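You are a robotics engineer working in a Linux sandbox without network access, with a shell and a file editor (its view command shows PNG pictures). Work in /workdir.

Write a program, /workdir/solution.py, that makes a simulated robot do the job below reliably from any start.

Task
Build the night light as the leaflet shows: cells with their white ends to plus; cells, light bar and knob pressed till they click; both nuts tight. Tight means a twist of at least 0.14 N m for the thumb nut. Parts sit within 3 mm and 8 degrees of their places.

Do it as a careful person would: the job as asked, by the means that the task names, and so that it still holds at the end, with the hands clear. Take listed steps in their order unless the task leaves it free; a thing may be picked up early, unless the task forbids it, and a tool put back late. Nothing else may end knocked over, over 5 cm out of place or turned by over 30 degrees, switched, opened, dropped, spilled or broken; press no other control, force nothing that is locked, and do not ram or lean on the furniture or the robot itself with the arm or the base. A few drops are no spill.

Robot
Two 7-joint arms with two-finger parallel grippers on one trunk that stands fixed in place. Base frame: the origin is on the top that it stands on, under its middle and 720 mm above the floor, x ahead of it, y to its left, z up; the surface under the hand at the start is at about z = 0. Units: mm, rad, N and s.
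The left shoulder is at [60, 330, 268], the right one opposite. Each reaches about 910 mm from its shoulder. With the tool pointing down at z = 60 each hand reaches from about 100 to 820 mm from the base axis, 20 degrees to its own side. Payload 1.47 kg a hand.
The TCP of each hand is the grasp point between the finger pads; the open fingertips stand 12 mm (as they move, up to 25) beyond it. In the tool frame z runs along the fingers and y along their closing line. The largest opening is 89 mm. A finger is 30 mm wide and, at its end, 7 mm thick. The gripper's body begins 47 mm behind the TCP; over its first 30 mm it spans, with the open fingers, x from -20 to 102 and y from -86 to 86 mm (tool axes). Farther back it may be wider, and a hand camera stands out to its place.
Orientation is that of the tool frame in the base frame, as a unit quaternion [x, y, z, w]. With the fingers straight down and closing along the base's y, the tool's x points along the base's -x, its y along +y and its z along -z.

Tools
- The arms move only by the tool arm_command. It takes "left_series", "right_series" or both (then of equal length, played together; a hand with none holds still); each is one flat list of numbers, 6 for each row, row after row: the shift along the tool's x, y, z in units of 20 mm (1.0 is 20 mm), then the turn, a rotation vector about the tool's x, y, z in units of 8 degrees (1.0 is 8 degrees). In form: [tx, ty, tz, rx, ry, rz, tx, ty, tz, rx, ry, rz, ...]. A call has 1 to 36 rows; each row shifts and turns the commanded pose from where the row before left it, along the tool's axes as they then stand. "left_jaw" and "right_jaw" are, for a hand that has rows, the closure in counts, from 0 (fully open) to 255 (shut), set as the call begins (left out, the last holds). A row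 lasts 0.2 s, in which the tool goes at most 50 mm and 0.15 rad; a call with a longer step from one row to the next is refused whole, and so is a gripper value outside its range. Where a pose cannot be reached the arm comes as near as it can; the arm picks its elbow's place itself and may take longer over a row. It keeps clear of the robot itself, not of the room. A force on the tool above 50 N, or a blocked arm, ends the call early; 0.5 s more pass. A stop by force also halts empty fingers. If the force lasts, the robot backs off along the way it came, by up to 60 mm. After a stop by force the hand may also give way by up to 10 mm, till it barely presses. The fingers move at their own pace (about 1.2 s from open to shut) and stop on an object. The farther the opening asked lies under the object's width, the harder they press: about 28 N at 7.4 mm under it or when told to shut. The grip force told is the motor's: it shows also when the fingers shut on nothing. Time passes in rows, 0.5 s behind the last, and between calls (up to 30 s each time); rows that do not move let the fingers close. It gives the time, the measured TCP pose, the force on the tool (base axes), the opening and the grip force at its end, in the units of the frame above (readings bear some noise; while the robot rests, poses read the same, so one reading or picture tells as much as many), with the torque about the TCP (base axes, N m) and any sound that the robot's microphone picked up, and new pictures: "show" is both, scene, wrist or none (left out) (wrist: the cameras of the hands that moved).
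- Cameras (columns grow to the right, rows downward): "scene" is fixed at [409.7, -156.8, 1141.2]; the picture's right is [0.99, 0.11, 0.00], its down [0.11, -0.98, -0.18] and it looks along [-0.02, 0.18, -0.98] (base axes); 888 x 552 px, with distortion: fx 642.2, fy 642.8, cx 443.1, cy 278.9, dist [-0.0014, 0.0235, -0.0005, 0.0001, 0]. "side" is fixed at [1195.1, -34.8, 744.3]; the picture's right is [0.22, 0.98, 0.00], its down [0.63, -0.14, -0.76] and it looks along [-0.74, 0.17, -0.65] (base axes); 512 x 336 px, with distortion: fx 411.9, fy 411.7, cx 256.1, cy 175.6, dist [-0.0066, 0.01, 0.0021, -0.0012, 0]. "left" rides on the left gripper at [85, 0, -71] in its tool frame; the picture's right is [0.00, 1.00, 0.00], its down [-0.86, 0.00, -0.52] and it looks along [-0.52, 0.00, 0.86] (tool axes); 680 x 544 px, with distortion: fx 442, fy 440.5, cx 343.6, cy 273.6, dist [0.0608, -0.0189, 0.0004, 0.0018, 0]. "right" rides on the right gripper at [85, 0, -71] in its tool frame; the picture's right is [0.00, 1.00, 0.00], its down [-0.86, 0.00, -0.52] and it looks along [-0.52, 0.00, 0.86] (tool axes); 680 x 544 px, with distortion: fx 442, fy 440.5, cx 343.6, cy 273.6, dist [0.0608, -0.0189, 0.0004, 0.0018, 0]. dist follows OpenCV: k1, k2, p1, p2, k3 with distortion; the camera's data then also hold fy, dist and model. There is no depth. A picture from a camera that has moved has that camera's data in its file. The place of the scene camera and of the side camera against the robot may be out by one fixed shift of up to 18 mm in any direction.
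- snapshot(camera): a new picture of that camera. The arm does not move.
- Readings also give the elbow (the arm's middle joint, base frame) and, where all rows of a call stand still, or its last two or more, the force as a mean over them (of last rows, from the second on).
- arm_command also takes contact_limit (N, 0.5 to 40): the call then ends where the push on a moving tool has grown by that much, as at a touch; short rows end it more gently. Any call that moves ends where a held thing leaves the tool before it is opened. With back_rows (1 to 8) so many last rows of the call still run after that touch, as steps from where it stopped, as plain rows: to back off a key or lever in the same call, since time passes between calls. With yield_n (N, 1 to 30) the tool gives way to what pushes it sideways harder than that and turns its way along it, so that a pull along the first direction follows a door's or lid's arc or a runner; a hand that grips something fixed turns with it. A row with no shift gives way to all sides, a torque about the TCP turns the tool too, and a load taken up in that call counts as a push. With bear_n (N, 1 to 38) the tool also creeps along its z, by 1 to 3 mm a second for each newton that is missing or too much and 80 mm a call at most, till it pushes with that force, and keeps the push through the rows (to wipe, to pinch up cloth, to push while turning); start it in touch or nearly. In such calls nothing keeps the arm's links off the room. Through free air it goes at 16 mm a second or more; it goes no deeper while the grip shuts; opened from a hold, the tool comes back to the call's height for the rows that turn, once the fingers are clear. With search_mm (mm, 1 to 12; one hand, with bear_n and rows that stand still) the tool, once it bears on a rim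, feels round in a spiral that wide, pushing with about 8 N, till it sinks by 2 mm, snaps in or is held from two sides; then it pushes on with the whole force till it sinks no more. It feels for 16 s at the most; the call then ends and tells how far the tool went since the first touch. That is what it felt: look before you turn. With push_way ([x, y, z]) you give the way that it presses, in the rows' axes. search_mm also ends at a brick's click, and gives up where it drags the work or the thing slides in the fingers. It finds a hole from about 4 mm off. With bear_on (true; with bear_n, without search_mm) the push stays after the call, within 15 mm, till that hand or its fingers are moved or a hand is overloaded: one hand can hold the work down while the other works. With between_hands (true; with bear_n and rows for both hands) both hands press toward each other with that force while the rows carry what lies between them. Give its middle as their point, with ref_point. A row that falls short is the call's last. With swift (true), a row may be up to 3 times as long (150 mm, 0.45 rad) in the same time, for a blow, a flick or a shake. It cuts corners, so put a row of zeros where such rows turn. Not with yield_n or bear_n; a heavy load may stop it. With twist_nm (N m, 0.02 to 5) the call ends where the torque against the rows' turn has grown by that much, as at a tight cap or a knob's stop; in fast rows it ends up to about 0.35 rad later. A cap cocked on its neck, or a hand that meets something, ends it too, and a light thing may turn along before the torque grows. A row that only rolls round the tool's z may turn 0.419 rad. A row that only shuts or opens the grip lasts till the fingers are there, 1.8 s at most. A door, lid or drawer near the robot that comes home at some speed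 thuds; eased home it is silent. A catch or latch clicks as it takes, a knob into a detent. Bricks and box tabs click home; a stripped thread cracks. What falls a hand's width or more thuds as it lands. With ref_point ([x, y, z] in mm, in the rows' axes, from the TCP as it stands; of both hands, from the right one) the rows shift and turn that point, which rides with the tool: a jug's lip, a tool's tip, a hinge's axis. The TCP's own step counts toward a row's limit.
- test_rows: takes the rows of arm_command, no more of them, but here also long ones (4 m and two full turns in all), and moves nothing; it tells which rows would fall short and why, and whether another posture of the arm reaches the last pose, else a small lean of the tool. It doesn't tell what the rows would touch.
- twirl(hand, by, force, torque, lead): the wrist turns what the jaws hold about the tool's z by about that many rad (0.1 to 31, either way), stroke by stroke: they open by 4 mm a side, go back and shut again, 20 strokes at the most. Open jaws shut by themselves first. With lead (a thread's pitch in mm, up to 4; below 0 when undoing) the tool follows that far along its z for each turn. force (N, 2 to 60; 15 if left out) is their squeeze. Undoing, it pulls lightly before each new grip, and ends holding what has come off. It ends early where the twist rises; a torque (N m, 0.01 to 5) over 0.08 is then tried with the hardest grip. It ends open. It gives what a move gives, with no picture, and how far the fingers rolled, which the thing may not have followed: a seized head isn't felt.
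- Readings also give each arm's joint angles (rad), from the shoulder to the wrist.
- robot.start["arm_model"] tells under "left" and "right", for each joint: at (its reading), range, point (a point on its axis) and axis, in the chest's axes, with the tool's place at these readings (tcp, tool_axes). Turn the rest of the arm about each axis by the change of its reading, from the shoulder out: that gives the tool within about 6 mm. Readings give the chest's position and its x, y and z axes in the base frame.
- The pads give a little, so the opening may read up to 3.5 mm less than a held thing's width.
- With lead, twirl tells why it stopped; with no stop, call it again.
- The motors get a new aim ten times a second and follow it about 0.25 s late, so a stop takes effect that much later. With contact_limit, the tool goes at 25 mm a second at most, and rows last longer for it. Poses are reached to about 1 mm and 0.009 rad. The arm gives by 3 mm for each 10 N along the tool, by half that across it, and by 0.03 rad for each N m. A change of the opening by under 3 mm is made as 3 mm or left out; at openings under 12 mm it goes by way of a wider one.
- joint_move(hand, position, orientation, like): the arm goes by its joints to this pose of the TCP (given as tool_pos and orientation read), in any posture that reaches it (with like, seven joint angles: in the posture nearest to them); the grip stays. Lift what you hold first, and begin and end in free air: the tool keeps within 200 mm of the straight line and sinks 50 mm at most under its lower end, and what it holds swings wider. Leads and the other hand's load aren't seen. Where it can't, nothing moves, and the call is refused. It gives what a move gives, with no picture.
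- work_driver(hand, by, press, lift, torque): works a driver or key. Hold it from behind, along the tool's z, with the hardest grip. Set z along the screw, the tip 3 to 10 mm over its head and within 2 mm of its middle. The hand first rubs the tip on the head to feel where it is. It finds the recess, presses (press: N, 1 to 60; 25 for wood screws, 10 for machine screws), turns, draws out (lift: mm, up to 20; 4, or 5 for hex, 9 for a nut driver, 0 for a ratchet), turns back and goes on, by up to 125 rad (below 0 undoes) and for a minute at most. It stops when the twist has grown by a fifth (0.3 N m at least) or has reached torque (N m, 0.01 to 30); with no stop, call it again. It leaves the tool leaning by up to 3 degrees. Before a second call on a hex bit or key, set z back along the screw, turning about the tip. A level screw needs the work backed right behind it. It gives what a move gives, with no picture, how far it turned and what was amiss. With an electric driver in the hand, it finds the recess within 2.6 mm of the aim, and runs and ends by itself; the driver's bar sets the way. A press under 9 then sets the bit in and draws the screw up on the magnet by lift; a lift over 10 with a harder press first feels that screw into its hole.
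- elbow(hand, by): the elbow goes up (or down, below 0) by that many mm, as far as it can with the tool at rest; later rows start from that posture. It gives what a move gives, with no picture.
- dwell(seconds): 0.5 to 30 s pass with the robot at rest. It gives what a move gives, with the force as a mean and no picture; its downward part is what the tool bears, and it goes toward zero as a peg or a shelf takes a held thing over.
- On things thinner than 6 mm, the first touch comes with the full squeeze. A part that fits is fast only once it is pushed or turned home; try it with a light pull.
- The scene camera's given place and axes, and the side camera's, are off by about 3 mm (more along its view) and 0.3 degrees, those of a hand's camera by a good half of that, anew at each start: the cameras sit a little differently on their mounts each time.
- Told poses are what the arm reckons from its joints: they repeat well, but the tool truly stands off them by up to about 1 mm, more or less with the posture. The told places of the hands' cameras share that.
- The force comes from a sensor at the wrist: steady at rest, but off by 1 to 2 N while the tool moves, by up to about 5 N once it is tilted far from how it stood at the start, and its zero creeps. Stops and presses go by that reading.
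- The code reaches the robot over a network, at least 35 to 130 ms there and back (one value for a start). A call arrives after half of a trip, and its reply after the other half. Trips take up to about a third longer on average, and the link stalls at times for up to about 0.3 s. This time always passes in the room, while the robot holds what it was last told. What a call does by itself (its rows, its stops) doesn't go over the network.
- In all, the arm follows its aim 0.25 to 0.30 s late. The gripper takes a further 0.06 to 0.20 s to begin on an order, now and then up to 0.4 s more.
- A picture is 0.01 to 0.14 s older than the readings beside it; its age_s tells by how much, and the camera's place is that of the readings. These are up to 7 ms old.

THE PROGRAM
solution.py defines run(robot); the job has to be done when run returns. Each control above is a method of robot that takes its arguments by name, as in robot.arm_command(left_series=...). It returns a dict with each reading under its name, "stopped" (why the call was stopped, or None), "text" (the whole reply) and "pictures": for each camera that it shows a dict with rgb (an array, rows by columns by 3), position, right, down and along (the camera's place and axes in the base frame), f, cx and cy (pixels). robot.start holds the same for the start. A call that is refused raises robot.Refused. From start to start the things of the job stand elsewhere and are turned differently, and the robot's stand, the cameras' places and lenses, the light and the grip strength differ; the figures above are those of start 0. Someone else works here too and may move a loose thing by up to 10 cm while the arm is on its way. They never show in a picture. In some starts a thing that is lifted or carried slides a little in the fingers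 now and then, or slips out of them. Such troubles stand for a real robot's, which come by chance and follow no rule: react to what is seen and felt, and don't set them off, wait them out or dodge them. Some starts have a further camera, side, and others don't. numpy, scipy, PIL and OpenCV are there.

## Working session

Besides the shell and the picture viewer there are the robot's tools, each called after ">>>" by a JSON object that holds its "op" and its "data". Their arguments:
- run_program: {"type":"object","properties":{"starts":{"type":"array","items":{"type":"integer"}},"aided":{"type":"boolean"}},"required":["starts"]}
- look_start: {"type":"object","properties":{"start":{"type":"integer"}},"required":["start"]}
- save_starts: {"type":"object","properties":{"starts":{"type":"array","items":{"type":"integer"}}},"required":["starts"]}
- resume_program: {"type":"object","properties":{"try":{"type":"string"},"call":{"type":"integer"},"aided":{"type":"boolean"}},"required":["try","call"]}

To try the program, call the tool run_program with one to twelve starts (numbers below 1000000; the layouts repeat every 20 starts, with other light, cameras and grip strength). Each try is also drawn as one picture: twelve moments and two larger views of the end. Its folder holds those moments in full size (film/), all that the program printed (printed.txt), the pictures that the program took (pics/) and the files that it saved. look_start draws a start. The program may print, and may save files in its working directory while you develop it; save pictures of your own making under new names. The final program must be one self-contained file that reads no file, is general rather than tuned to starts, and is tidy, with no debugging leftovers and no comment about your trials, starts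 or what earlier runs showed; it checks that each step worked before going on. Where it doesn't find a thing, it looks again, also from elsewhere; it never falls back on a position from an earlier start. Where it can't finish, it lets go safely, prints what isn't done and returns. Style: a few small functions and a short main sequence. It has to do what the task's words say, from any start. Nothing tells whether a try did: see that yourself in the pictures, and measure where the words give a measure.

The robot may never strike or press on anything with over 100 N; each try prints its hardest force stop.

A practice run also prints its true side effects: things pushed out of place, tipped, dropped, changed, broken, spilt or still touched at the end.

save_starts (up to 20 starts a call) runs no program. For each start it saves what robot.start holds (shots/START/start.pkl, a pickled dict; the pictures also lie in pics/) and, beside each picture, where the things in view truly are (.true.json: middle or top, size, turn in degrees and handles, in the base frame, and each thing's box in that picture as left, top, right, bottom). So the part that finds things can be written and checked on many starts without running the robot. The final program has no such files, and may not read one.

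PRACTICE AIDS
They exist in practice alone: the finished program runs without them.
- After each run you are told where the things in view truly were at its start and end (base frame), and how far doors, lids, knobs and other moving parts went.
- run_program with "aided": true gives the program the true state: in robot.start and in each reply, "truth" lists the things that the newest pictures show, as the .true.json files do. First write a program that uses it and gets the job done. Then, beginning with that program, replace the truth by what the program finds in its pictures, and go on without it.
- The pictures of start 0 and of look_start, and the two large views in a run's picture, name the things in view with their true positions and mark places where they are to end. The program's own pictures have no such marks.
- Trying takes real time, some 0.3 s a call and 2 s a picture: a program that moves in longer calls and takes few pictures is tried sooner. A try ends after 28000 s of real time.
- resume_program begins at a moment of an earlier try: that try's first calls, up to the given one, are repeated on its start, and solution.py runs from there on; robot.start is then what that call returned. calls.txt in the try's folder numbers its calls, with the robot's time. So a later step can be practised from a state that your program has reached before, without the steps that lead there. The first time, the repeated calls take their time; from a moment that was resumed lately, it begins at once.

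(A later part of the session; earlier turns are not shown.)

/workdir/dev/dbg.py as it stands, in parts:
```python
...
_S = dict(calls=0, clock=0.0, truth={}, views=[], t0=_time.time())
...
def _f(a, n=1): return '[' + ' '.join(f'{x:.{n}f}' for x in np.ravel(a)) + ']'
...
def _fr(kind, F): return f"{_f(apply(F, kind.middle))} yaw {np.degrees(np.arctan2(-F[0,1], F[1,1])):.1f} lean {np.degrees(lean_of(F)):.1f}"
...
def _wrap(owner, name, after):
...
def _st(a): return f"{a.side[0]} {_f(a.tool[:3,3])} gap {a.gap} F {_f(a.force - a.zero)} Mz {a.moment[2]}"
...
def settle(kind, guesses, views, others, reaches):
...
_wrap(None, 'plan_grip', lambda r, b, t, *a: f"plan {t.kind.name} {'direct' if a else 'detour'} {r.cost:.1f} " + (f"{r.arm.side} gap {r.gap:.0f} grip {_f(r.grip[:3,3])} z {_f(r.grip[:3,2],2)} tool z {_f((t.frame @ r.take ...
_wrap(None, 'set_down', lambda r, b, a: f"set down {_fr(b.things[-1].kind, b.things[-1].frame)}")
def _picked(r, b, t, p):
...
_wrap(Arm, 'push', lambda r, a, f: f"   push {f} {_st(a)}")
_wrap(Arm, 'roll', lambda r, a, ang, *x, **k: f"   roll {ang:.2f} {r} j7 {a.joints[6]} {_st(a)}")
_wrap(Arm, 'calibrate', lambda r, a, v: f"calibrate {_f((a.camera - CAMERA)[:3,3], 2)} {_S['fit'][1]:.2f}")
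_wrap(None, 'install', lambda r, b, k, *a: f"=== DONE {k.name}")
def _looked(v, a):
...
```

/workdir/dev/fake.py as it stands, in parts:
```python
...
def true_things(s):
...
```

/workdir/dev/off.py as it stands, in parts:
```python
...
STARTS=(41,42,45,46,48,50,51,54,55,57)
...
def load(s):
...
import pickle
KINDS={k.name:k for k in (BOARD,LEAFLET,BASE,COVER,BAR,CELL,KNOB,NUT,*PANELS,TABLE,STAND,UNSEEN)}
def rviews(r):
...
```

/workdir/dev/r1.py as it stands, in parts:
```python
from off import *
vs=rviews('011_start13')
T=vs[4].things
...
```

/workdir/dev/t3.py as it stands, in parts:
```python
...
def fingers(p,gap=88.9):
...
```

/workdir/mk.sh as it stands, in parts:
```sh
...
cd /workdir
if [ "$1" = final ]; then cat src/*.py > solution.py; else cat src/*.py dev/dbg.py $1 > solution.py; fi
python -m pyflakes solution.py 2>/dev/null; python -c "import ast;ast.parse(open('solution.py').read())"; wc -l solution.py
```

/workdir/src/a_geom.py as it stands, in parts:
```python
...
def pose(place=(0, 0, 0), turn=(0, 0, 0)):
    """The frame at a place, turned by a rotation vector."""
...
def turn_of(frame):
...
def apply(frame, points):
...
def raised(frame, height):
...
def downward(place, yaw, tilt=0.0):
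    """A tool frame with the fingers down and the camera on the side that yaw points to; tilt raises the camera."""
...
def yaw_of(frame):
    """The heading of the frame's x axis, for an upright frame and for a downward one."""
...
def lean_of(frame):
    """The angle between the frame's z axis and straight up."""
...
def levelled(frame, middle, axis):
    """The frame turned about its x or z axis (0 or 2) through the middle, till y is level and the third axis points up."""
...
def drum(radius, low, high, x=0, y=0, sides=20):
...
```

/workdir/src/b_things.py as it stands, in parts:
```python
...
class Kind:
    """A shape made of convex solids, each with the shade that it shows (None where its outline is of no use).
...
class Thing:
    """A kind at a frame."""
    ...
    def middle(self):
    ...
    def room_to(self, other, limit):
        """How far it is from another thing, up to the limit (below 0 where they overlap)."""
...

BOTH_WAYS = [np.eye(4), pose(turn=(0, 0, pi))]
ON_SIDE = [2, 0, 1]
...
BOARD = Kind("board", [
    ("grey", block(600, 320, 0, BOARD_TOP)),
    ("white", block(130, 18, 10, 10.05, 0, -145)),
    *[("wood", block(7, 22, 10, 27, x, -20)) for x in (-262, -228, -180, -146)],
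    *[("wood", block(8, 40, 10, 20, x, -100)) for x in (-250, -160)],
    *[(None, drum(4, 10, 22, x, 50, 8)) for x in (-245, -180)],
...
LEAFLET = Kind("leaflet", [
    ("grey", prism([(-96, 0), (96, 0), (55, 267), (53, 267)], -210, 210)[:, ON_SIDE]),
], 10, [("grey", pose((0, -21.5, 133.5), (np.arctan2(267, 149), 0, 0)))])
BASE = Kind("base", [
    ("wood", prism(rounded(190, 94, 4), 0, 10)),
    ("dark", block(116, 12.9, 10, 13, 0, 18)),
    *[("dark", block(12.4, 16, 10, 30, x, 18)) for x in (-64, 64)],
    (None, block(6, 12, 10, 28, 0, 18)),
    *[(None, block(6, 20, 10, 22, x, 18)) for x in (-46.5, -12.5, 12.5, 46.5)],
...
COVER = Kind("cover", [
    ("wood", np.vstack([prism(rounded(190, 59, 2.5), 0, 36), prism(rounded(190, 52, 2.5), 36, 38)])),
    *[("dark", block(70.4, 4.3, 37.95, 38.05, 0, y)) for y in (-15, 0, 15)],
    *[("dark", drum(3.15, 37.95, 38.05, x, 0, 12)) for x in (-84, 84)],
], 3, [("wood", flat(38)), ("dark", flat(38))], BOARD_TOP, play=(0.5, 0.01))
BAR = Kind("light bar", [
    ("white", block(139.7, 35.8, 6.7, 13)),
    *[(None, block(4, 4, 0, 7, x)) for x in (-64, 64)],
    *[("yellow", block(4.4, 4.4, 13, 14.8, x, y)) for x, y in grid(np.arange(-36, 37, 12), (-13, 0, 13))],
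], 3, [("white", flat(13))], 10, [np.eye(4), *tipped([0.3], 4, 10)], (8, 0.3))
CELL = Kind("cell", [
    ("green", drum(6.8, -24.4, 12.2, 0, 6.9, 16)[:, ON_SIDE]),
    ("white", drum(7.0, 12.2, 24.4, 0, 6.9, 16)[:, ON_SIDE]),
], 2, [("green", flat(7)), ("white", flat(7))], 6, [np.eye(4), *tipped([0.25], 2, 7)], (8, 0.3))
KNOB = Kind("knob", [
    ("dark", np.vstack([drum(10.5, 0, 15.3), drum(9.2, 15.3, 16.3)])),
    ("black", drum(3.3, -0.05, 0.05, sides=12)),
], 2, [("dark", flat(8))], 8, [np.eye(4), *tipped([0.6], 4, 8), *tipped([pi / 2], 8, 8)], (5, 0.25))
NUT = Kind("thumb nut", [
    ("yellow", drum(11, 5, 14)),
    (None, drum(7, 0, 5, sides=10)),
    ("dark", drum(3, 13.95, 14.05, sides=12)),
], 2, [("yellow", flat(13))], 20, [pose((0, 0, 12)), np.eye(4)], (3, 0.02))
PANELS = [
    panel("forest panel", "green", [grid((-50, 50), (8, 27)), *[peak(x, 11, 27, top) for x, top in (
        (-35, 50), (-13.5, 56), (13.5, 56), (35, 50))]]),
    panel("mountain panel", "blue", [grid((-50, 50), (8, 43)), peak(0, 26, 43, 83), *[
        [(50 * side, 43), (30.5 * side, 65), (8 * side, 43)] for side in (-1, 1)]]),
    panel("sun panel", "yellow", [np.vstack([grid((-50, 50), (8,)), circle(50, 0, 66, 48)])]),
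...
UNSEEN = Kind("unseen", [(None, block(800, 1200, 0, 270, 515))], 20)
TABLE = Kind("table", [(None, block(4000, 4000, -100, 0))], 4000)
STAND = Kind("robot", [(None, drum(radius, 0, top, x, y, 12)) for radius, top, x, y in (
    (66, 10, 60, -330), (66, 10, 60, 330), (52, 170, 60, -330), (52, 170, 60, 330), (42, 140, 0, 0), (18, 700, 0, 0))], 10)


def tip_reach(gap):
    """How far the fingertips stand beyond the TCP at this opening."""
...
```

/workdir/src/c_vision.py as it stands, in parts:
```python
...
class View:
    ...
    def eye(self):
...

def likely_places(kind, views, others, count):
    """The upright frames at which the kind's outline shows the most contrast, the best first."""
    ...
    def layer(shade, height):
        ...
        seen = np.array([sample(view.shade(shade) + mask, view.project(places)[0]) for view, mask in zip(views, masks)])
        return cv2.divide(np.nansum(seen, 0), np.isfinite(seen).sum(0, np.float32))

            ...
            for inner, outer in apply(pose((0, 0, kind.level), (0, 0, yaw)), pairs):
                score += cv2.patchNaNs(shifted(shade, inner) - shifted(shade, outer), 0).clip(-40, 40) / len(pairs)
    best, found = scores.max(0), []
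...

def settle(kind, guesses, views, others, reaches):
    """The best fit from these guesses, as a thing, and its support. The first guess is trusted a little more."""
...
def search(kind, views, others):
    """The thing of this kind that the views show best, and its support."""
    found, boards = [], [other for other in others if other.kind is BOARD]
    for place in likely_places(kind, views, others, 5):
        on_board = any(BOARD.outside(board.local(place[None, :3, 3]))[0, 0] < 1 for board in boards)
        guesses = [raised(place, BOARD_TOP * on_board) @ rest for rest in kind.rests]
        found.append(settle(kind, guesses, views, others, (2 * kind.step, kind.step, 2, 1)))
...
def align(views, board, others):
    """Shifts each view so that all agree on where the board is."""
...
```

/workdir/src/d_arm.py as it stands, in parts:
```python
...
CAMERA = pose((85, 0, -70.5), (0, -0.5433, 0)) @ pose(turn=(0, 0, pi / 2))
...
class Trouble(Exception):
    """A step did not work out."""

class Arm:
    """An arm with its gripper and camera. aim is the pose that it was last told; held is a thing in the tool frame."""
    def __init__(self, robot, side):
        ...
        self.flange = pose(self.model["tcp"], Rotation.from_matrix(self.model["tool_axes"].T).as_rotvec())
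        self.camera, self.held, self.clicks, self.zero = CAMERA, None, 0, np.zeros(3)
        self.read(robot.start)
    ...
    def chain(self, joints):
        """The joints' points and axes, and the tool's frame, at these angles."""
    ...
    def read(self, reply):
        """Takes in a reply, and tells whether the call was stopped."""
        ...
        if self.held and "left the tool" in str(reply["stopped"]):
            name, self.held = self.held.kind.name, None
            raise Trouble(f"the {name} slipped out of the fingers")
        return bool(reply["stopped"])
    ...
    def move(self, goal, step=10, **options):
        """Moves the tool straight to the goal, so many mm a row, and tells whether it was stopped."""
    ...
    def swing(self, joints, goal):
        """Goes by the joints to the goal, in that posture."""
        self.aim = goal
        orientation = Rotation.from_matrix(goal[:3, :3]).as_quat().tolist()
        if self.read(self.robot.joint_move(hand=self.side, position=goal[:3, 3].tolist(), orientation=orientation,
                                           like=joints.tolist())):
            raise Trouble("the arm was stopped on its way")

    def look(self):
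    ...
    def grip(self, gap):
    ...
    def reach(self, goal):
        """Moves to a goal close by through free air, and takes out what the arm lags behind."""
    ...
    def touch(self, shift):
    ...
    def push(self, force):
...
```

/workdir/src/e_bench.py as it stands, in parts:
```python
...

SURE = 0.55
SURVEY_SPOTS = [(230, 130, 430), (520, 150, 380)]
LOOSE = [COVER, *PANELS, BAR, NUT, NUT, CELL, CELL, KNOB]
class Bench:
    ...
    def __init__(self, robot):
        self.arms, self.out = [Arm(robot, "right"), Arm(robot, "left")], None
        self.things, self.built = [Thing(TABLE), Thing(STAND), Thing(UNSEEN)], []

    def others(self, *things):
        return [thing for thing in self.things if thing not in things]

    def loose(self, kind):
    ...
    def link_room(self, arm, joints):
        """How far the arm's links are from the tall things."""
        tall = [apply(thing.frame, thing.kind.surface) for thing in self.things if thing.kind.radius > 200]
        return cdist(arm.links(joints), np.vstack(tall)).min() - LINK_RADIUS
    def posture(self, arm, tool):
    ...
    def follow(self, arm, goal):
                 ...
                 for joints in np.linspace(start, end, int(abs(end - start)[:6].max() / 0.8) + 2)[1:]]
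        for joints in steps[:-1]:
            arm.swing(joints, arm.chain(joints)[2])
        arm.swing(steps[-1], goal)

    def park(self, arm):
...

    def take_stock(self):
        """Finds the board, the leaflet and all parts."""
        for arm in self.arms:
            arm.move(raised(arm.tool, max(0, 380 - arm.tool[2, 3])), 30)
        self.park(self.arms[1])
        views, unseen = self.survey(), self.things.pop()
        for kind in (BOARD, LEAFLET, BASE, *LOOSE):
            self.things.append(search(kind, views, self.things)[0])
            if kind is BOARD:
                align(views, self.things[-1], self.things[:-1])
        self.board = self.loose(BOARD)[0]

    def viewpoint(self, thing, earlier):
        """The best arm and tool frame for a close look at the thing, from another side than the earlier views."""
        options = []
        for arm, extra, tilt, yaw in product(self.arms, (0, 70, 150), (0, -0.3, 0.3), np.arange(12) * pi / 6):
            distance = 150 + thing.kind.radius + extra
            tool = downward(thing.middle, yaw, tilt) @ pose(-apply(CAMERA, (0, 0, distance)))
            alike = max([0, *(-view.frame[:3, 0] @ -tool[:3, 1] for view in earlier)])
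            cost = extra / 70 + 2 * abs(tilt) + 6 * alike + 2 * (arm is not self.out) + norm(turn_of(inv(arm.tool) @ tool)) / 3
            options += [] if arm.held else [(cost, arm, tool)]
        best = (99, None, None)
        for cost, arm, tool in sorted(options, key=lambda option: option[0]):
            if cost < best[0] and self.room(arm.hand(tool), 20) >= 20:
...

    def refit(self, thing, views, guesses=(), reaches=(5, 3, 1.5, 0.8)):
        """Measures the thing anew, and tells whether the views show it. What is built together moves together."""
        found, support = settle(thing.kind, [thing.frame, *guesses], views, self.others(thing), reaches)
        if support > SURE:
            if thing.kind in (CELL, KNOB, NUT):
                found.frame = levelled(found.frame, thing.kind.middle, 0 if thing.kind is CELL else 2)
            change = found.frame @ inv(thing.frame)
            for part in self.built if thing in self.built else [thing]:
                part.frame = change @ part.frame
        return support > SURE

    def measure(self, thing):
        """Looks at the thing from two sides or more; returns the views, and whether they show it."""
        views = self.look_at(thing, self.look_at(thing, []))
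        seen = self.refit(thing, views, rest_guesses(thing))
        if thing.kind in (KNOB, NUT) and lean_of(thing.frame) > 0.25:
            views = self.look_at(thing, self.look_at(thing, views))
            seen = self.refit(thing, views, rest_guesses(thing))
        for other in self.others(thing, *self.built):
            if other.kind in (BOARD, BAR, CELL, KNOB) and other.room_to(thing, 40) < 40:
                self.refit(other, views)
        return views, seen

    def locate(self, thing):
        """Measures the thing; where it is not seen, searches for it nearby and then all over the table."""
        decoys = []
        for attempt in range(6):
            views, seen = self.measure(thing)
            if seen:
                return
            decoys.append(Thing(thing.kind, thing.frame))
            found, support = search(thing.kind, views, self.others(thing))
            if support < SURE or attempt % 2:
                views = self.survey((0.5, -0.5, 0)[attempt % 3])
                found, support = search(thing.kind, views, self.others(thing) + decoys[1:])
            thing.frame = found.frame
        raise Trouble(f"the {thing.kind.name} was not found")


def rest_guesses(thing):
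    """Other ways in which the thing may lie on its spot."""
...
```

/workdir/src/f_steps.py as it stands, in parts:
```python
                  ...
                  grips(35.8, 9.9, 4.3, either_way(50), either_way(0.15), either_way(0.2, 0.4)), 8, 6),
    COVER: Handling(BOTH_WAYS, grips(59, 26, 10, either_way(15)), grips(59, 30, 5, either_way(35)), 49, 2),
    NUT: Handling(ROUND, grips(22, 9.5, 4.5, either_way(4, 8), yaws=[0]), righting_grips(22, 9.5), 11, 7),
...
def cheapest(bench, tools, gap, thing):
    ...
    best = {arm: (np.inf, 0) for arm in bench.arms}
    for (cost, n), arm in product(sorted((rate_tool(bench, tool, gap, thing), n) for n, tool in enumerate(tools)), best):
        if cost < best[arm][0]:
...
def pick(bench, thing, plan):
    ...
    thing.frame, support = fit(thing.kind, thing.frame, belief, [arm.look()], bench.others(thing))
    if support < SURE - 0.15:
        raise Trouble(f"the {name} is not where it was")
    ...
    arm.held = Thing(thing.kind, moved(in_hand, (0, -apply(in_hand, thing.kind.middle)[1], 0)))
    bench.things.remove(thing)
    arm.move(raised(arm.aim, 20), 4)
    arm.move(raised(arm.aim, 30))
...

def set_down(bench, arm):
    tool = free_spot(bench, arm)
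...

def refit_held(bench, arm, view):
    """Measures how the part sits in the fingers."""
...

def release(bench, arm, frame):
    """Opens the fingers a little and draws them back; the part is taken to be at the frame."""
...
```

View /workdir/v/a.png

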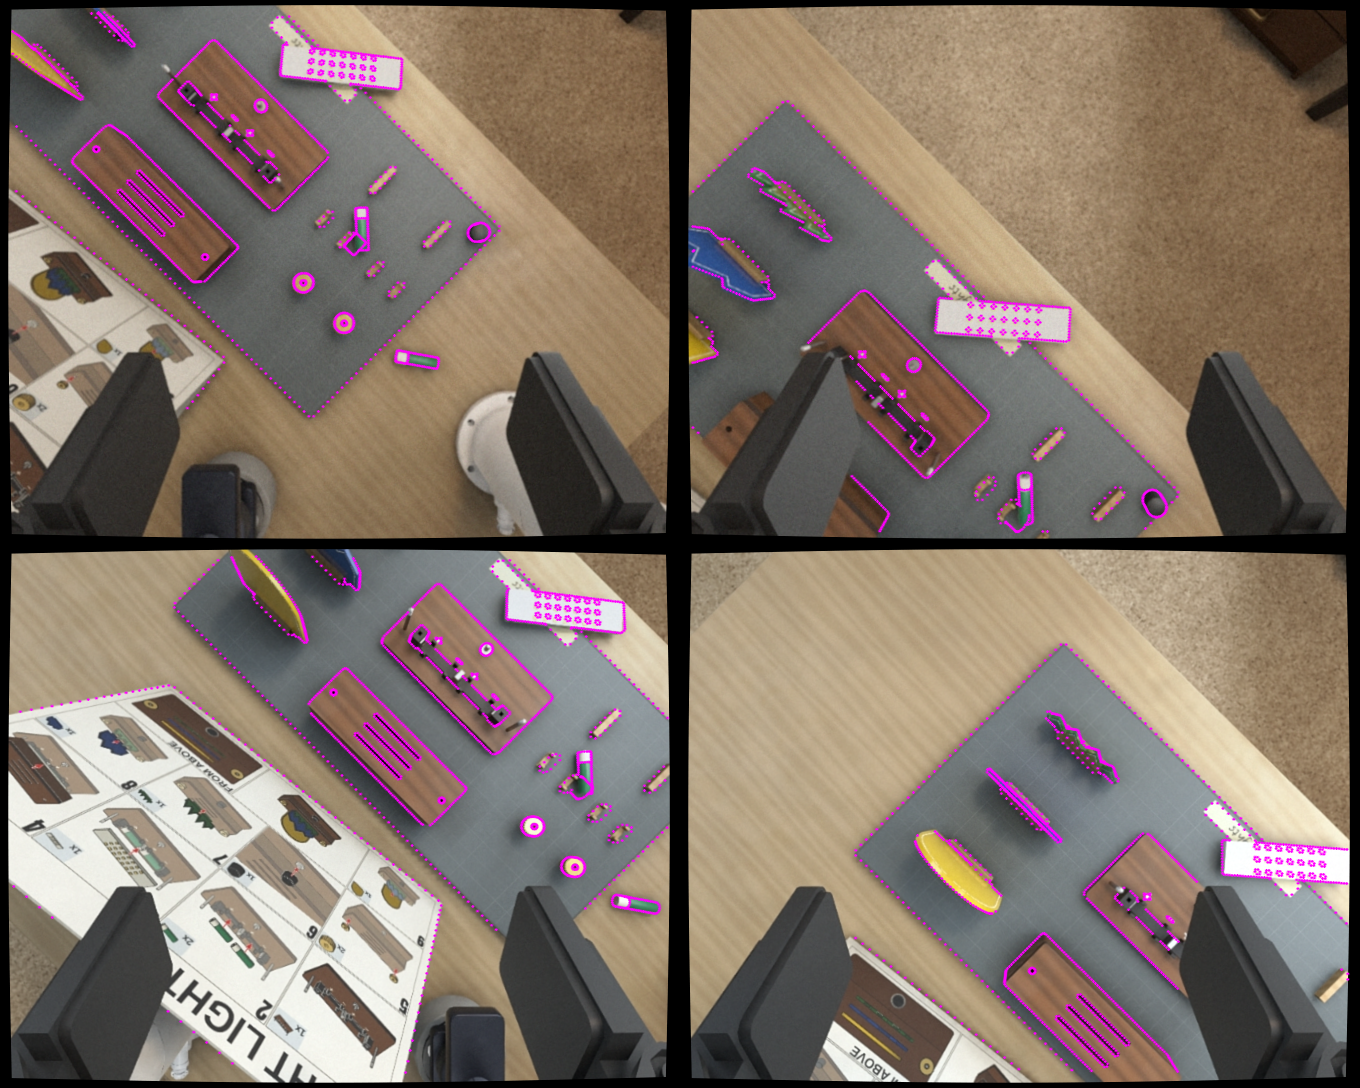

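```bash
cd /workdir && cat dev/t1.py | head -30; cat > dev/r2.py <<'E'
from off import *
import inspect
src=open('/workdir/src/c_vision.py').read()
code=src[src.index('def likely_places'):src.index('def settle')]
from fake import true_things
sets=[(s,[v for t,v in load(s)[0][:6]]) for s in STARTS]
print([t for t,v in load(41)[0][:8]])
sets=[(s,vs) for s,vs in sets]+[(13,rviews('011_start13')[:4]),(19,rviews('011_start19')[:4])]
for clip in (40,15,8):
    exec(code.replace('clip(-40, 40)',f'clip(-{clip}, {clip})'),globals())
    for k in (KNOB,NUT,CELL):
        out=[]
        for s,vs in sets:
            T=true_things(s); tr=[t for t in T if t.kind is k]
            o=[Thing(STAND)]+[Thing(t.kind,t.frame) for t in T if t.kind.name!=k.name]
            o=[Thing(KINDS[t.kind.name],t.frame) for t in o]
            P=np.array([p[:2,3] for p in likely_places(k,vs,o,15)])
            for t in [t for t in T if t.kind.name==k.name]:
                d=norm(P-t.middle[:2],axis=1); out.append(int(np.argmax(d<10)) if d.min()<10 else 99)
        print(clip,k.name,out,flush=True)
E
python dev/r2.py
```

```text
from off import *
import pickle
NAMES={'board':'board','leaflet':'leaflet','base':'light base','cover':'cover','light bar':'bar','cell':'cell','knob':'knob','thumb nut':'nut'}
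def survey(s,quiet=False):
    al,cal=load(s); views=[al[i][1] for i in (0,1,3,4)]; T=truths(s)
    things=[Thing(STAND,np.eye(4))]; out=[]
    for kind in (BOARD,LEAFLET,BASE,COVER,*PANELS,BAR,NUT,NUT,CELL,CELL,KNOB):
        th,sc=search(kind,views,things)
        if kind is BOARD: align(views,th,things)
        things.append(th); F=th.frame
        c=[t for t in T if NAMES.get(kind.name,kind.name) in t['name']]
        t=min(c,key=lambda t:norm(t['centre']-th.middle)) if c else None
        out.append(f'{kind.name[:5]} {sc:.2f}'+(f" ({' '.join(f'{x:.0f}' for x in th.middle-t['centre'])})" if t else '')+(f" t{tilt_of(F):.0f}/{t['tilt']}" if kind in (BAR,KNOB) else ''))
    print(s,' | '.join(out),flush=True)
    return al,views,things
if __name__=='__main__':
  for s in map(int,sys.argv[1:]):
    al,views,things=survey(s)
    pickle.dump([(t.kind.name,t.frame) for t in things],open(f'/workdir/dev/surv{s}.pkl','wb'))
    mont([draw(v,things[1:],1.35) for v in views],cols=2)
['survey right', 'survey right', 'survey right', 'survey left', 'survey left', 'survey left', 'hover slotted cover right', 'close slotted cover right']
40 knob [2, 0, 0, 1, 0, 11, 0, 0, 4, 8, 9, 0]
40 thumb nut [0, 1, 0, 2, 0, 1, 1, 0, 1, 0, 0, 1, 0, 1, 0, 1, 1, 0, 0, 1, 0, 1, 1, 0]
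40 cell [0, 1, 1, 0, 1, 0, 1, 0, 1, 0, 1, 1, 99, 0, 1, 1, 0, 1, 0, 0, 1, 0, 1, 0, 1]
15 knob [1, 0, 1, 9, 3, 99, 2, 1, 4, 99, 99, 0]
15 thumb nut [0, 1, 0, 1, 0, 1, 0, 1, 0, 1, 0, 1, 0, 1, 0, 1, 0, 1, 0, 1, 0, 1, 0, 1]
15 cell [0, 1, 1, 0, 0, 1, 0, 1, 1, 0, 1, 1, 99, 0, 1, 1, 0, 0, 1, 0, 1, 0, 1, 1, 0]
8 knob [2, 0, 3, 14, 99, 99, 1, 3, 10, 99, 99, 4]
8 thumb nut [0, 1, 0, 1, 0, 1, 0, 1, 0, 1, 0, 1, 0, 1, 0, 1, 0, 1, 0, 1, 0, 1, 0, 1]
8 cell [0, 1, 1, 0, 1, 0, 0, 1, 1, 0, 1, 0, 99, 0, 1, 1, 0, 0, 1, 0, 1, 0, 1, 1, 0]
```

```bash
cd /workdir && cat > dev/r2.py <<'E'
from off import *
src=open('/workdir/src/c_vision.py').read()
code=src[src.index('def likely_places'):src.index('def settle')]
from fake import true_things
sets=[(s,[load(s)[0][i][1] for i in (0,1,3,4)]) for s in STARTS]
sets=[(s,vs) for s,vs in sets]+[(13,rviews('011_start13')[:4]),(19,rviews('011_start19')[:4])]
for clip,pc in ((40,0),(40,80),(40,90),(40,96),(15,90)):
    exec(code.replace('clip(-40, 40)',f'clip(-{clip}, {clip})').replace("return cv2.divide(np.nansum(seen, 0), np.isfinite(seen).sum(0, np.float32))",f"m=cv2.divide(np.nansum(seen, 0), np.isfinite(seen).sum(0, np.float32)); return np.maximum(m,np.nanpercentile(m,{pc})).astype(np.float32)"),globals())
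    for k in (KNOB,):
        out=[]
        for s,vs in sets:
            T=true_things(s); tr=[t for t in T if t.kind is k]
            o=[Thing(STAND)]+[Thing(t.kind,t.frame) for t in T if t.kind.name!=k.name]
            o=[Thing(KINDS[t.kind.name],t.frame) for t in o]
            P=np.array([p[:2,3] for p in likely_places(k,vs,o,15)])
            for t in [t for t in T if t.kind.name==k.name]:
                d=norm(P-t.middle[:2],axis=1); out.append(int(np.argmax(d<10)) if d.min()<10 else 99)
        print(clip,pc,k.name,out,flush=True)
E
python dev/r2.py
```

```text
40 0 knob [3, 0, 0, 1, 1, 12, 1, 0, 4, 12, 9, 0]
40 80 knob [0, 0, 0, 0, 0, 2, 0, 0, 0, 2, 2, 0]
40 90 knob [0, 0, 0, 0, 0, 1, 0, 0, 0, 0, 0, 0]
40 96 knob [0, 0, 0, 3, 0, 1, 0, 0, 0, 0, 0, 2]
15 90 knob [0, 0, 10, 1, 0, 1, 0, 0, 0, 0, 2, 8]
```

```bash
cd /workdir && python - <<'E'
import re
def sub(f,a,b,n=1):
    s=open(f).read(); assert a in s,(f,a); open(f,'w').write(s.replace(a,b) if n==0 else s.replace(a,b,n))
sub('src/c_vision.py','''        return cv2.divide(np.nansum(seen, 0), np.isfinite(seen).sum(0, np.float32))
''','''        mean = cv2.divide(np.nansum(seen, 0), np.isfinite(seen).sum(0, np.float32))
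        return np.maximum(mean, np.nanpercentile(mean, 90)) if kind is KNOB else mean
''')
sub('src/c_vision.py','likely_places(kind, views, others, 5)','likely_places(kind, views, others, 6)')
sub('src/c_vision.py','''        guesses = [raised(place''','''        if kind in (COVER, *PANELS) and place[:3, 0] @ boards[0].frame[:3, 0] < 0:
            place = place @ HALF_TURN
        guesses = [raised(place''')
sub('src/b_things.py','BOTH_WAYS = [np.eye(4), pose(turn=(0, 0, pi))]','HALF_TURN = pose(turn=(0, 0, pi))\nBOTH_WAYS = [np.eye(4), HALF_TURN]')
sub('src/b_things.py','(52, 170, 60, -330), (52, 170, 60, 330), (42, 140, 0, 0), (18, 700, 0, 0))], 10)','(52, 170, 60, -330), (52, 170, 60, 330), (42, 140, 0, 0), (18, 700, 0, 0))], 10)\nBERTH = Kind("berth", [(None, drum(82, 60, 200, 60, y, 12)) for y in (-330, 330)], 10)')
sub('src/d_arm.py','''        self.aim = goal
        orientation = Rotation.from_matrix(goal[:3, :3]).as_quat().tolist()
        if self.read(self.robot.joint_move(hand=self.side, position=goal[:3, 3].tolist(), orientation=orientation,
                                           like=joints.tolist())):
            raise Trouble("the arm was stopped on its way")
''','''        place, orientation = goal[:3, 3].tolist(), Rotation.from_matrix(goal[:3, :3]).as_quat().tolist()
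        try:
            reply = self.robot.joint_move(hand=self.side, position=place, orientation=orientation, like=joints.tolist())
        except self.robot.Refused:
            return self.move(goal)
        self.aim = goal
        return self.read(reply)
''')
sub('src/d_arm.py','''        """Goes by the joints to the goal, in that posture."""''','''        """Goes by the joints to the goal, in that posture or else straight, and tells whether it was stopped."""''')
sub('src/d_arm.py','''            name, self.held = self.held.kind.name, None
            raise Trouble(f"the {name} slipped out of the fingers")''','''            raise Slip(f"the {self.held.kind.name} slipped out of the fingers")''')
sub('src/d_arm.py','''class Arm:''','''class Slip(Trouble):
    """A part was lost from the fingers."""


class Arm:''')
sub('src/d_arm.py','''self.camera, self.held, self.clicks, self.zero = CAMERA, None, 0, np.zeros(3)''','''self.camera, self.held, self.taken_at, self.clicks, self.zero = CAMERA, None, None, 0, np.zeros(3)''')

sub('src/e_bench.py','''[Thing(TABLE), Thing(STAND), Thing(UNSEEN)], []
''','''[Thing(TABLE), Thing(STAND), Thing(BERTH), Thing(UNSEEN)], []
        self.setbacks, self.dice = 0, np.random.default_rng(0)

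    def whim(self):
        """A random cost that grows with the setbacks, so that what failed is not tried the same way again."""
        return self.dice.random() * min(self.setbacks, 3)
''')
sub('src/e_bench.py','for thing in self.things if thing.kind.radius > 200]','for thing in self.things\n                if thing.kind in (STAND, LEAFLET, UNSEEN)]')
sub('src/e_bench.py','''        for joints in steps[:-1]:
            arm.swing(joints, arm.chain(joints)[2])
        arm.swing(steps[-1], goal)
''','''        for joints in steps:
            if arm.swing(joints, goal if joints is steps[-1] else arm.chain(joints)[2]):
                raise Trouble("the arm was stopped on its way")
''')
s=open('src/e_bench.py').read()
a=s.index('    def take_stock'); b=s.index('    def viewpoint')
s=s[:a]+'''    def take_stock(self):
        """Finds the board, the leaflet and all parts."""
        for arm in self.arms:
            arm.move(raised(arm.tool, max(0, 380 - arm.tool[2, 3])), 30)
        self.park(self.arms[1])
        views = []
        for turn in SURVEY_TURNS:
            views += self.survey(turn)
            things, missing = self.things[:-1], []
            for kind in (BOARD, LEAFLET, BASE, *LOOSE):
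                thing, support = search(kind, views, things)
                if kind is BOARD:
                    align(views, thing, things)
                things.append(thing)
                missing += [kind] * int(support < (0.25 if kind in (BOARD, LEAFLET) else LIKELY))
            if not missing:
                break
        if BOARD in missing:
            raise Trouble("the board was not found")
        self.things = things
        self.board, self.built = self.loose(BOARD)[0], self.loose(BASE)

'''+s[b:]
a=s.index('    def refit'); b=s.index('def rest_guesses')
s=s[:a]+'''    def refit(self, thing, views, guesses=(), reaches=(5, 3, 1.5, 0.8)):
        """Measures the thing anew, and tells whether the views show it. What is built together moves together."""
        found, support = settle(thing.kind, [thing.frame, *guesses], views, self.others(thing), reaches)
        seen = support > (LIKELY if thing.kind.radius > 50 else SURE)
        if seen:
            if thing.kind in (CELL, KNOB, NUT):
                found.frame = levelled(found.frame, thing.kind.middle, 0 if thing.kind is CELL else 2)
            change = found.frame @ inv(thing.frame)
            for part in self.built if thing in self.built else [thing]:
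                part.frame = change @ part.frame
        return seen

    def measure(self, thing):
        """Looks at the thing and its neighbours from two sides or more; returns the views, and whether they show it."""
        views = self.look_at(thing, self.look_at(thing, []))
        seen = self.refit(thing, views, rest_guesses(thing))
        if thing.kind in (KNOB, NUT) and lean_of(thing.frame) > 0.25:
            views = self.look_at(thing, self.look_at(thing, views))
            seen = self.refit(thing, views, rest_guesses(thing))
        for other in self.others(thing, *self.built[1:]):
            if other.kind in (BOARD, BASE, BAR, CELL, KNOB) and other.room_to(thing, 40) < 40:
                self.refit(other, views)
        return views, seen

    def locate(self, thing):
        """Measures the thing; where it is not seen, searches for it nearby and then all over the table."""
        decoys = []
        for attempt in range(6):
            views, seen = self.measure(thing)
            if seen:
                return
            decoys.append(Thing(thing.kind, thing.frame))
            found, support = search(thing.kind, views, self.others(thing))
            if support < SURE or attempt % 2:
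                views = self.survey(SURVEY_TURNS[attempt % 3])
                found, support = search(thing.kind, views, self.others(thing) + decoys[1:])
            change = found.frame @ inv(thing.frame)
            for part in self.built if thing in self.built else [thing]:
                part.frame = change @ part.frame
        raise Trouble(f"the {thing.kind.name} was not found")


'''+s[b:]
s=s.replace('SURE = 0.55\n','SURE, LIKELY = 0.55, 0.38\nSURVEY_TURNS = (0, 0.5, -0.5)\n')
s=s.replace("norm(turn_of(inv(arm.tool) @ tool)) / 3\n","norm(turn_of(inv(arm.tool) @ tool)) / 3\n            cost += self.whim()\n")
open('src/e_bench.py','w').write(s)

s=open('src/f_steps.py').read()
s=s.replace("COVER: Handling(BOTH_WAYS,","COVER: Handling([np.eye(4)],")
s=s.replace("sorted((rate_tool(bench, tool, gap, thing), n) for n, tool in enumerate(tools)), best)","sorted((rate_tool(bench, tool, gap, thing) + bench.whim(), n) for n, tool in enumerate(tools)), best)")
s=s.replace("support < SURE - 0.15","support < LIKELY")
s=s.replace("""    bench.things.remove(thing)
""","""    arm.taken_at = arm.aim
    bench.things.remove(thing)
""")
a=s.index('def set_down'); b=s.index('def refit_held')
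s=s[:a]+'''def set_down(bench, arm, thing, tool):
    """Lowers the held part till it rests, with the tool near this frame, and lets go."""
    bench.travel(arm, raised(tool, 35))
    arm.reach(raised(tool, 14))
    arm.touch((0, 0, -18))
    release(bench, arm, thing)


'''+s[b:]
a=s.index('def release'); 
s=s[:a]+'''def release(bench, arm, thing):
    """Opens the fingers a little and draws them back."""
    thing.frame, arm.held = arm.tool @ arm.held.frame, None
    bench.things.append(thing)
    arm.grip(max(arm.gap + 10, 14))
    arm.move(arm.aim @ pose((0, 0, -55)))


def come_over(bench, thing, gap, depth):
    """Brings the handiest arm over the thing; returns it, and the tool frame with the fingertips so deep under its top."""
    place = np.r_[thing.middle[:2], thing.middle[2] + thing.kind.half[2] - depth + tip_reach(gap)]
    tools = [downward(place, yaw_of(bench.built[0].frame) + n * pi / 2) for n in range(4)]
    best = cheapest(bench, tools, gap, thing)
    arm = min(best, key=lambda arm: best[arm][0] + 0.7 * (arm is not bench.out))
    tool = tools[best[arm][1]]
    bench.travel(arm, raised(tool, 40))
    arm.grip(gap)
    arm.reach(raised(tool, depth + 5))
    return arm, tool


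def press(bench, thing):
    """Presses the part with shut fingers till it clicks."""
    arm, tool = come_over(bench, thing, 0, 0)
    clicks = arm.clicks
    touched = arm.touch((0, 0, -10))
    for force in range(5, 45 * touched, 5):
        arm.push(force)
        if arm.clicks > clicks and force >= 20:
            break
    arm.move(raised(arm.tool, 45))
    return touched


def tighten(bench, nut):
    """Screws the nut down stroke by stroke till it is tight, bearing on it to hold the base still."""
    arm, tool = come_over(bench, nut, 32, 9)
    tight = False
    if not arm.touch((0, 0, -14)):
        for _ in range(16):
            arm.roll(-2 - arm.inward * arm.joints[6])
            arm.grip(0)
            if abs(arm.gap - 21.5) > 2:
                break
            arm.push(6)
            arm.push(14)
            if arm.roll(4, 0.12, 0.8, twist_nm=0.06):
                arm.push(14)
                arm.push(22)
                tight = arm.roll(0.8, 0.02, 0.8, twist_nm=0.2)
            arm.push(0)
            arm.grip(32)
            if tight:
                break
    arm.grip(32)
    arm.move(raised(arm.tool, 45))
    return tight


# --------------------------------------------------------------------------------------------------------------- job

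STEPS = [
    (CELL, BASE, (29.5, 18, 14.1)), (CELL, BASE, (-29.5, 18, 14.1)), (BAR, BASE, (0, 18, 23)), (COVER, BASE, (0, 18, 10)),
    (NUT, BASE, (-84, 18, 48)), (NUT, BASE, (84, 18, 48)), (KNOB, BASE, (0, -30, 14)),
    *[(kind, COVER, (0, y, 30)) for kind, y in zip(PANELS, (-15, 0, 15))],
]
FASTEN = {CELL: press, BAR: press, KNOB: press, NUT: tighten}


def height_in_seat(thing, target):
    """How far the part stands above its seat; infinite where it is not in the seat's mouth, or the wrong way round."""
    miss = thing.middle - apply(target, thing.kind.middle)
    askew = min(norm(turn_of(inv(target @ turn) @ thing.frame)) for turn in HANDLING[thing.kind].turns)
    return miss[2] if norm(miss[:2]) < 2.8 and askew < 0.25 and -3 < miss[2] < HANDLING[thing.kind].slack else np.inf


def bring(bench, thing, anchor, seat):
    """Puts the part in its seat; where it cannot be gripped as that needs, it first goes to a free spot."""
    direct, detour = plan_grip(bench, thing, anchor.frame @ seat), plan_grip(bench, thing)
    plan = direct if direct.cost < detour.cost + 5 else detour
    if not plan.arm:
        raise Trouble(f"no grip was found for the {thing.kind.name}")
    pick(bench, thing, plan)
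    try:
        if plan is direct:
            put(bench, plan.arm, anchor, seat @ plan.put_turn)
            release(bench, plan.arm, thing)
            thing.frame = anchor.frame @ seat @ pose((0, 0, thing.frame[2, 3] - (anchor.frame @ seat)[2, 3]))
        else:
            set_down(bench, plan.arm, thing, free_spot(bench, plan.arm))
    except Slip:
        release(bench, plan.arm, thing)
        raise
    except Trouble:
        set_down(bench, plan.arm, thing, plan.arm.taken_at)
        raise


def install(bench, kind, anchor, seat):
    """Brings a part of this kind to its seat and fastens it, till a look shows it there. Tells whether it is."""
    thing, fastened, bench.setbacks = max(bench.loose(kind), key=lambda thing: thing.middle[2]), False, 0
    for _ in range(14):
        try:
            bench.locate(thing)
            height = height_in_seat(thing, anchor.frame @ seat)
            if height < 2.5 and (fastened or kind not in FASTEN):
                bench.built.append(thing)
                return True
            if height < np.inf:
                fastened = FASTEN[kind](bench, thing)
            else:
                fastened = False
                bench.locate(bench.built[0]) if bench.setbacks else None
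                bring(bench, thing, anchor, seat)
        except Trouble as trouble:
            print(trouble)
            bench.setbacks += 1
            if bench.setbacks > 4:
                break
    return False


def run(robot):
    bench = Bench(robot)
    bench.take_stock()
    bench.locate(bench.built[0])
    for kind, anchor_kind, place in STEPS:
        anchor = next(thing for thing in bench.built if thing.kind is anchor_kind)
        if not install(bench, kind, anchor, pose(place)):
            print("not done:", kind.name)
            break
    bench.park(bench.out)
'''
open('src/f_steps.py','w').write(s)
sub('dev/dbg.py','''_wrap(None, 'set_down', lambda r, b, a: f"set down {_fr(b.things[-1].kind, b.things[-1].frame)}")''','''_wrap(None, 'release', lambda r, b, a, t: f"released {_fr(t.kind, t.frame)}")
_wrap(None, 'height_in_seat', lambda r, t, T: f"seat? {t.kind.name} {r:.1f} miss {_f(t.middle - apply(T, t.kind.middle))}")''')
sub('dev/dbg.py','f"=== DONE {k.name}")','f"=== {\'DONE\' if r else \'FAILED\'} {k.name}")')
sub('dev/dbg.py',"_wrap(Arm, 'roll', lambda r, a, ang, *x, **k: f\"   roll {ang:.2f} {r} j7 {a.joints[6]} {_st(a)}\")","_wrap(Arm, 'roll', lambda r, a, ang, *x, **k: f\"   roll {ang:.2f} {r} yaw {yaw_of(a.tool):.2f} j1 {a.joints[0]:.1f} j7 {a.joints[6]:.2f} links {_S['bench'].link_room(a, a.joints):.0f} {_st(a)}\")")
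E
sed -i 's/(TABLE,STAND,UNSEEN)/(TABLE,STAND,UNSEEN,BERTH)/; s/\*PANELS,TABLE,STAND,UNSEEN)/*PANELS,TABLE,STAND,UNSEEN,BERTH)/' dev/off.py; ./mk.sh; bash fk.sh
```

```text
1271 solution.py
1 cel:r2 cel:r1 lig:r0 cov:r1 thu:r0 thu:l1 kno:l0 for:l1 mou:l1 sun:l0 15s 80
2 cel:l1 cel:l3(27/9/9) lig:l1 cov:l1 thu:l0 thu:l0 kno:l9(34/8/33) for:l1 mou:l1 sun:l1 19s 77
3 cel:l1 cel:l1 lig:l3(49/30/0) cov:l1 thu:l0 thu:l0 kno:l1 for:l2 mou:l1 sun:l1 15s 72
4 cel:l2 cel:**no grip** lig:r5(49/0/1) cov:r1 thu:l1 thu:l0 kno:l0 for:l0 mou:l1 sun:l1 23s 76
5 cel:l1 cel:r0 lig:r5(49/0/3) cov:r0 thu:r0 thu:r0 kno>:r6(34/-23/21) [lean 20] kno:r0 for:l1 mou:l0 sun:l0 17s 87
6 cel>:r1 [lean 0] cel:r1 cel>:r1 [lean 0] cel:r1 lig:r0 cov:r0 thu:r0 thu:l1 kno:l3(34/8/0) for:l1 mou:l1 sun:l1 16s 90
7 cel:l1 cel:r1 lig:r8(49/-27/9) cov:r0 thu:r0 thu:r0 kno:r0 for:l1 mou:l0 sun:l0 21s 78
8 cel>:r3(27/-26/0) [lean 0] cel:r1 cel:r1 lig:l3(49/-0/0) cov:l0 thu:l0 thu:l0 kno>:l12(34/-23/13) [lean 54] kno:l0 for:l1 mou:l1 sun:l0 28s 95
9 cel:r4(27/-12/0) cel:r2 lig:r7(49/30/1) cov:r0 thu:r0 thu:r0 kno:r1 for:l1 mou:l0 sun:l0 22s 79
10 cel:l1 cel:l7(21/-12/9) lig:l2 cov:l1 thu:l0 thu:l0 kno:l0 for:l2 mou:l0 sun:l0 14s 73
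11 cel:r2 cel>:r1 [lean 0] cel:r1 lig:r2 cov:r0 thu:r0 thu:l1 kno:l1 for:l1 mou:l1 sun:l0 18s 87
12 cel>:r2 [lean 0] cel:r1 cel:r2 lig:l4(49/0/0) cov:l0 thu:l0 thu:l0 kno:l0 for:l1 mou:l1 sun:l1 26s 83
13 cel>:l1 [lean 0] cel:l1 cel:l1 lig:r3(49/0/11) cov:r0 thu:l1 thu:l0 kno:l2 for:l1 mou:l1 sun:l1 30s 85
14 cel>:l5(27/18/17) [lean 0] cel:l1 cel:l1 lig:l6(49/0/1) cov:l1 thu:l0 thu:l0 kno>:l16(34/-23/25) [lean 66] kno:l0 for:l1 mou:l1 sun:l1 17s 88
15 cel:l2 cel:r1 lig:l11(49/27/13) cov:l1 thu:l0 thu:l0 kno>:r6(34/5/10) [lean 11] kno:r1 for:l1 mou:l1 sun:l1 20s 95
16 cel:l2 cel:l1 lig:l1 cov:l1 thu:l0 thu:l0 kno:l1 for:l2 mou:l0 sun:l0 11s 73
17 cel:l5(21/-12/0) cel:l3(27/0/0) lig:r3(49/0/11) cov:r1 thu:l1 thu:l0 kno:l0 for:l2 mou:l1 sun:l1 24s 83
18 cel>:r1 [lean 0] cel:r1 cel:r1 lig:l8(49/0/0) cov:l0 thu:l0 thu:l0 kno>:r3(34/4/11) [lean 0] kno:l1 for:l1 mou:l1 sun:l0 41s 106
19 cel:l1 cel:r1 lig:r0 cov:r0 thu:r0 thu:l1 kno:r2 for:l1 mou:l1 sun:l1 39s 90
```

>>> {"op": "run_program", "data": {"starts": [59,56,61,63], "aided": true}}

```text
start 59: the program ran to its end; ended at 1330 s after 826 calls; force stops 0; side effects: none; picture: runs/012_start59/film.png
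truly, at the start (base frame, mm): slotted cover middle [382.0, 75.0, 29.0], turned 67.0 degrees; forest panel middle [580.0, 305.0, 38.0], turned 90.0 degrees; mountain panel middle [495.0, 305.0, 52.0], turned 90.0 degrees; sun panel middle [408.0, 305.0, 68.0], turned 90.0 degrees; battery cell middle [536.0, -238.0, 7.0], turned -1.0 degrees; battery cell middle [356.0, -122.0, 17.0], turned 80.0 degrees; light bar middle [584.0, -152.0, 20.0], turned -25.0 degrees; thumb nut middle [440.0, -145.0, 29.0], turned 90.0 degrees; thumb nut middle [440.0, -80.0, 29.0], turned 90.0 degrees; dimmer knob middle [640.0, -56.0, 18.0], turned -38.0 degrees; night light base middle [520.0, 100.0, 39.0], turned 90.0 degrees; night light kit board middle [490.0, 100.0, 14.0], turned 90.0 degrees; night light leaflet middle [190.0, 43.0, 133.0], turned 86.0 degrees
truly, at the end (base frame, mm): slotted cover middle [497.0, 97.0, 39.0], turned 90.0 degrees; forest panel middle [580.0, 305.0, 38.0], turned 90.0 degrees; mountain panel middle [495.0, 305.0, 52.0], turned 90.0 degrees; sun panel middle [408.0, 305.0, 68.0], turned 90.0 degrees; battery cell middle [496.0, 67.0, 31.0], turned 90.0 degrees; battery cell middle [497.0, 126.0, 31.0], turned 89.0 degrees; light bar middle [497.0, 97.0, 40.0], turned 90.0 degrees; thumb nut middle [440.0, -145.0, 29.0], turned 90.0 degrees; thumb nut middle [440.0, -80.0, 29.0], turned 90.0 degrees; dimmer knob middle [640.0, -56.0, 18.0], turned -38.0 degrees
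the thumb nut was not found
the thumb nut was not found
the thumb nut was not found
the thumb nut was not found
the thumb nut was not found
not done: thumb nut

start 56: the program ran to its end; ended at 1157 s after 636 calls; force stops 0; side effects: nl base tipped; picture: runs/012_start56/film.png
truly, at the start (base frame, mm): slotted cover middle [325.0, 99.0, 29.0], turned -126.0 degrees; forest panel middle [661.0, 124.0, 38.0], turned 45.0 degrees; mountain panel middle [601.0, 184.0, 52.0], turned 45.0 degrees; sun panel middle [540.0, 245.0, 68.0], turned 45.0 degrees; battery cell middle [193.0, -170.0, 7.0], turned -106.0 degrees; battery cell middle [610.0, 95.0, 17.0], turned -48.0 degrees; light bar middle [342.0, -199.0, 20.0], turned -112.0 degrees; thumb nut middle [244.0, -95.0, 29.0], turned 45.0 degrees; thumb nut middle [290.0, -49.0, 29.0], turned 45.0 degrees; dimmer knob middle [276.0, -122.0, 18.0], turned 124.0 degrees; night light leaflet middle [279.0, 298.0, 133.0], turned 46.0 degrees
truly, at the end (base frame, mm): slotted cover middle [325.0, 99.0, 29.0], turned -127.0 degrees; forest panel middle [661.0, 124.0, 38.0], turned 45.0 degrees; mountain panel middle [601.0, 184.0, 52.0], turned 45.0 degrees; sun panel middle [534.0, 241.0, 68.0], turned 45.0 degrees; battery cell middle [492.0, 227.0, 17.0], turned 68.0 degrees; battery cell middle [484.0, 317.0, 37.0], turned 51.0 degrees; light bar middle [342.0, -199.0, 20.0], turned -112.0 degrees; thumb nut middle [244.0, -95.0, 29.0], turned 45.0 degrees; thumb nut middle [290.0, -49.0, 29.0], turned 45.0 degrees; dimmer knob middle [276.0, -122.0, 18.0], turned 123.0 degrees; night light leaflet middle [277.0, 308.0, 133.0], turned 55.0 degrees
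no grip was found for the cell
the base is not where it was
the base was not found
the base was not found
the base was not found
not done: cell

start 61: the program ran to its end; ended at 347 s after 194 calls; force stops 0; side effects: nl cover is still touched; picture: runs/012_start61/film.png
truly, at the start (base frame, mm): slotted cover middle [413.0, 87.0, 29.0], turned -100.0 degrees; forest panel middle [580.0, 305.0, 38.0], turned 90.0 degrees; mountain panel middle [495.0, 305.0, 52.0], turned 90.0 degrees; sun panel middle [408.0, 305.0, 68.0], turned 90.0 degrees; battery cell middle [477.0, -242.0, 7.0], turned 126.0 degrees; battery cell middle [529.0, -143.0, 17.0], turned 178.0 degrees; light bar middle [551.0, -51.0, 21.0], turned 162.0 degrees; thumb nut middle [440.0, -145.0, 29.0], turned 90.0 degrees; thumb nut middle [440.0, -80.0, 29.0], turned 90.0 degrees; dimmer knob middle [331.0, -103.0, 18.0], turned 8.0 degrees; night light base middle [520.0, 100.0, 39.0], turned 90.0 degrees; night light kit board middle [490.0, 100.0, 14.0], turned 90.0 degrees; night light leaflet middle [172.0, -12.0, 133.0], turned 94.0 degrees
truly, at the end (base frame, mm): slotted cover middle [413.0, 86.0, 29.0], turned -100.0 degrees; forest panel middle [580.0, 305.0, 38.0], turned 90.0 degrees; mountain panel middle [495.0, 305.0, 52.0], turned 90.0 degrees; sun panel middle [408.0, 305.0, 68.0], turned 90.0 degrees; battery cell middle [495.0, 63.0, 31.0], turned 90.0 degrees; battery cell middle [495.0, 122.0, 31.0], turned 90.0 degrees; light bar middle [495.0, 93.0, 40.0], turned -90.0 degrees; thumb nut middle [440.0, -145.0, 29.0], turned 90.0 degrees; thumb nut middle [440.0, -80.0, 29.0], turned 90.0 degrees; dimmer knob middle [331.0,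 -103.0, 18.0], turned 8.0 degrees; night light kit board middle [490.0, 100.0, 14.0], turned 90.0 degrees; night light base middle [513.0, 93.0, 39.0], turned 90.0 degrees; night light leaflet middle [172.0, -12.0, 133.0], turned 94.0 degrees
the cover slipped out of the fingers
CRASH ^^^^
  File "solution.py", line 1228, in w
    t = _time.process_time(); r = f(*a, **k); m = after(r, *a, **k)
                                  ~^^^^^^^^^
  File "solution.py", line 989, in pick
    bench.things.remove(thing)
    ~~~~~~~~~~~~~~~~~~~^^^^^^^
ValueError: list.remove(x): x not in list

start 63: the program ran to its end; ended at 1327 s after 772 calls; force stops 1, the hardest at 50 N; side effects: none; picture: runs/012_start63/film.png
truly, at the start (base frame, mm): slotted cover middle [343.0, 81.0, 29.0], turned 45.0 degrees; forest panel middle [626.0, 88.0, 38.0], turned 45.0 degrees; mountain panel middle [566.0, 148.0, 52.0], turned 45.0 degrees; sun panel middle [505.0, 210.0, 68.0], turned 45.0 degrees; battery cell middle [177.0, -214.0, 7.0], turned 84.0 degrees; battery cell middle [161.0, -85.0, 17.0], turned -24.0 degrees; light bar middle [311.0, -249.0, 20.0], turned -137.0 degrees; thumb nut middle [209.0, -131.0, 29.0], turned 45.0 degrees; thumb nut middle [255.0, -85.0, 29.0], turned 45.0 degrees; dimmer knob middle [496.0, -132.0, 18.0], turned -64.0 degrees; night light base middle [438.0, -14.0, 39.0], turned 45.0 degrees; night light kit board middle [417.0, 7.0, 14.0], turned 45.0 degrees; night light leaflet middle [255.0, 277.0, 133.0], turned 42.0 degrees
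truly, at the end (base frame, mm): slotted cover middle [420.0, 6.0, 39.0], turned 45.0 degrees; forest panel middle [626.0, 88.0, 38.0], turned 45.0 degrees; mountain panel middle [566.0, 149.0, 52.0], turned 45.0 degrees; sun panel middle [505.0, 210.0, 68.0], turned 45.0 degrees; battery cell middle [399.0, -15.0, 31.0], turned 45.0 degrees; battery cell middle [441.0, 26.0, 31.0], turned 44.0 degrees; light bar middle [421.0, 6.0, 40.0], turned 45.0 degrees; thumb nut middle [209.0, -131.0, 29.0], turned 45.0 degrees; thumb nut middle [255.0, -85.0, 29.0], turned 45.0 degrees; dimmer knob middle [496.0, -132.0, 18.0], turned -64.0 degrees; night light leaflet middle [255.0, 277.0, 133.0], turned 42.0 degrees
the thumb nut was not found
the thumb nut was not found
the thumb nut was not found
the thumb nut was not found
the thumb nut was not found
not done: thumb nut
```

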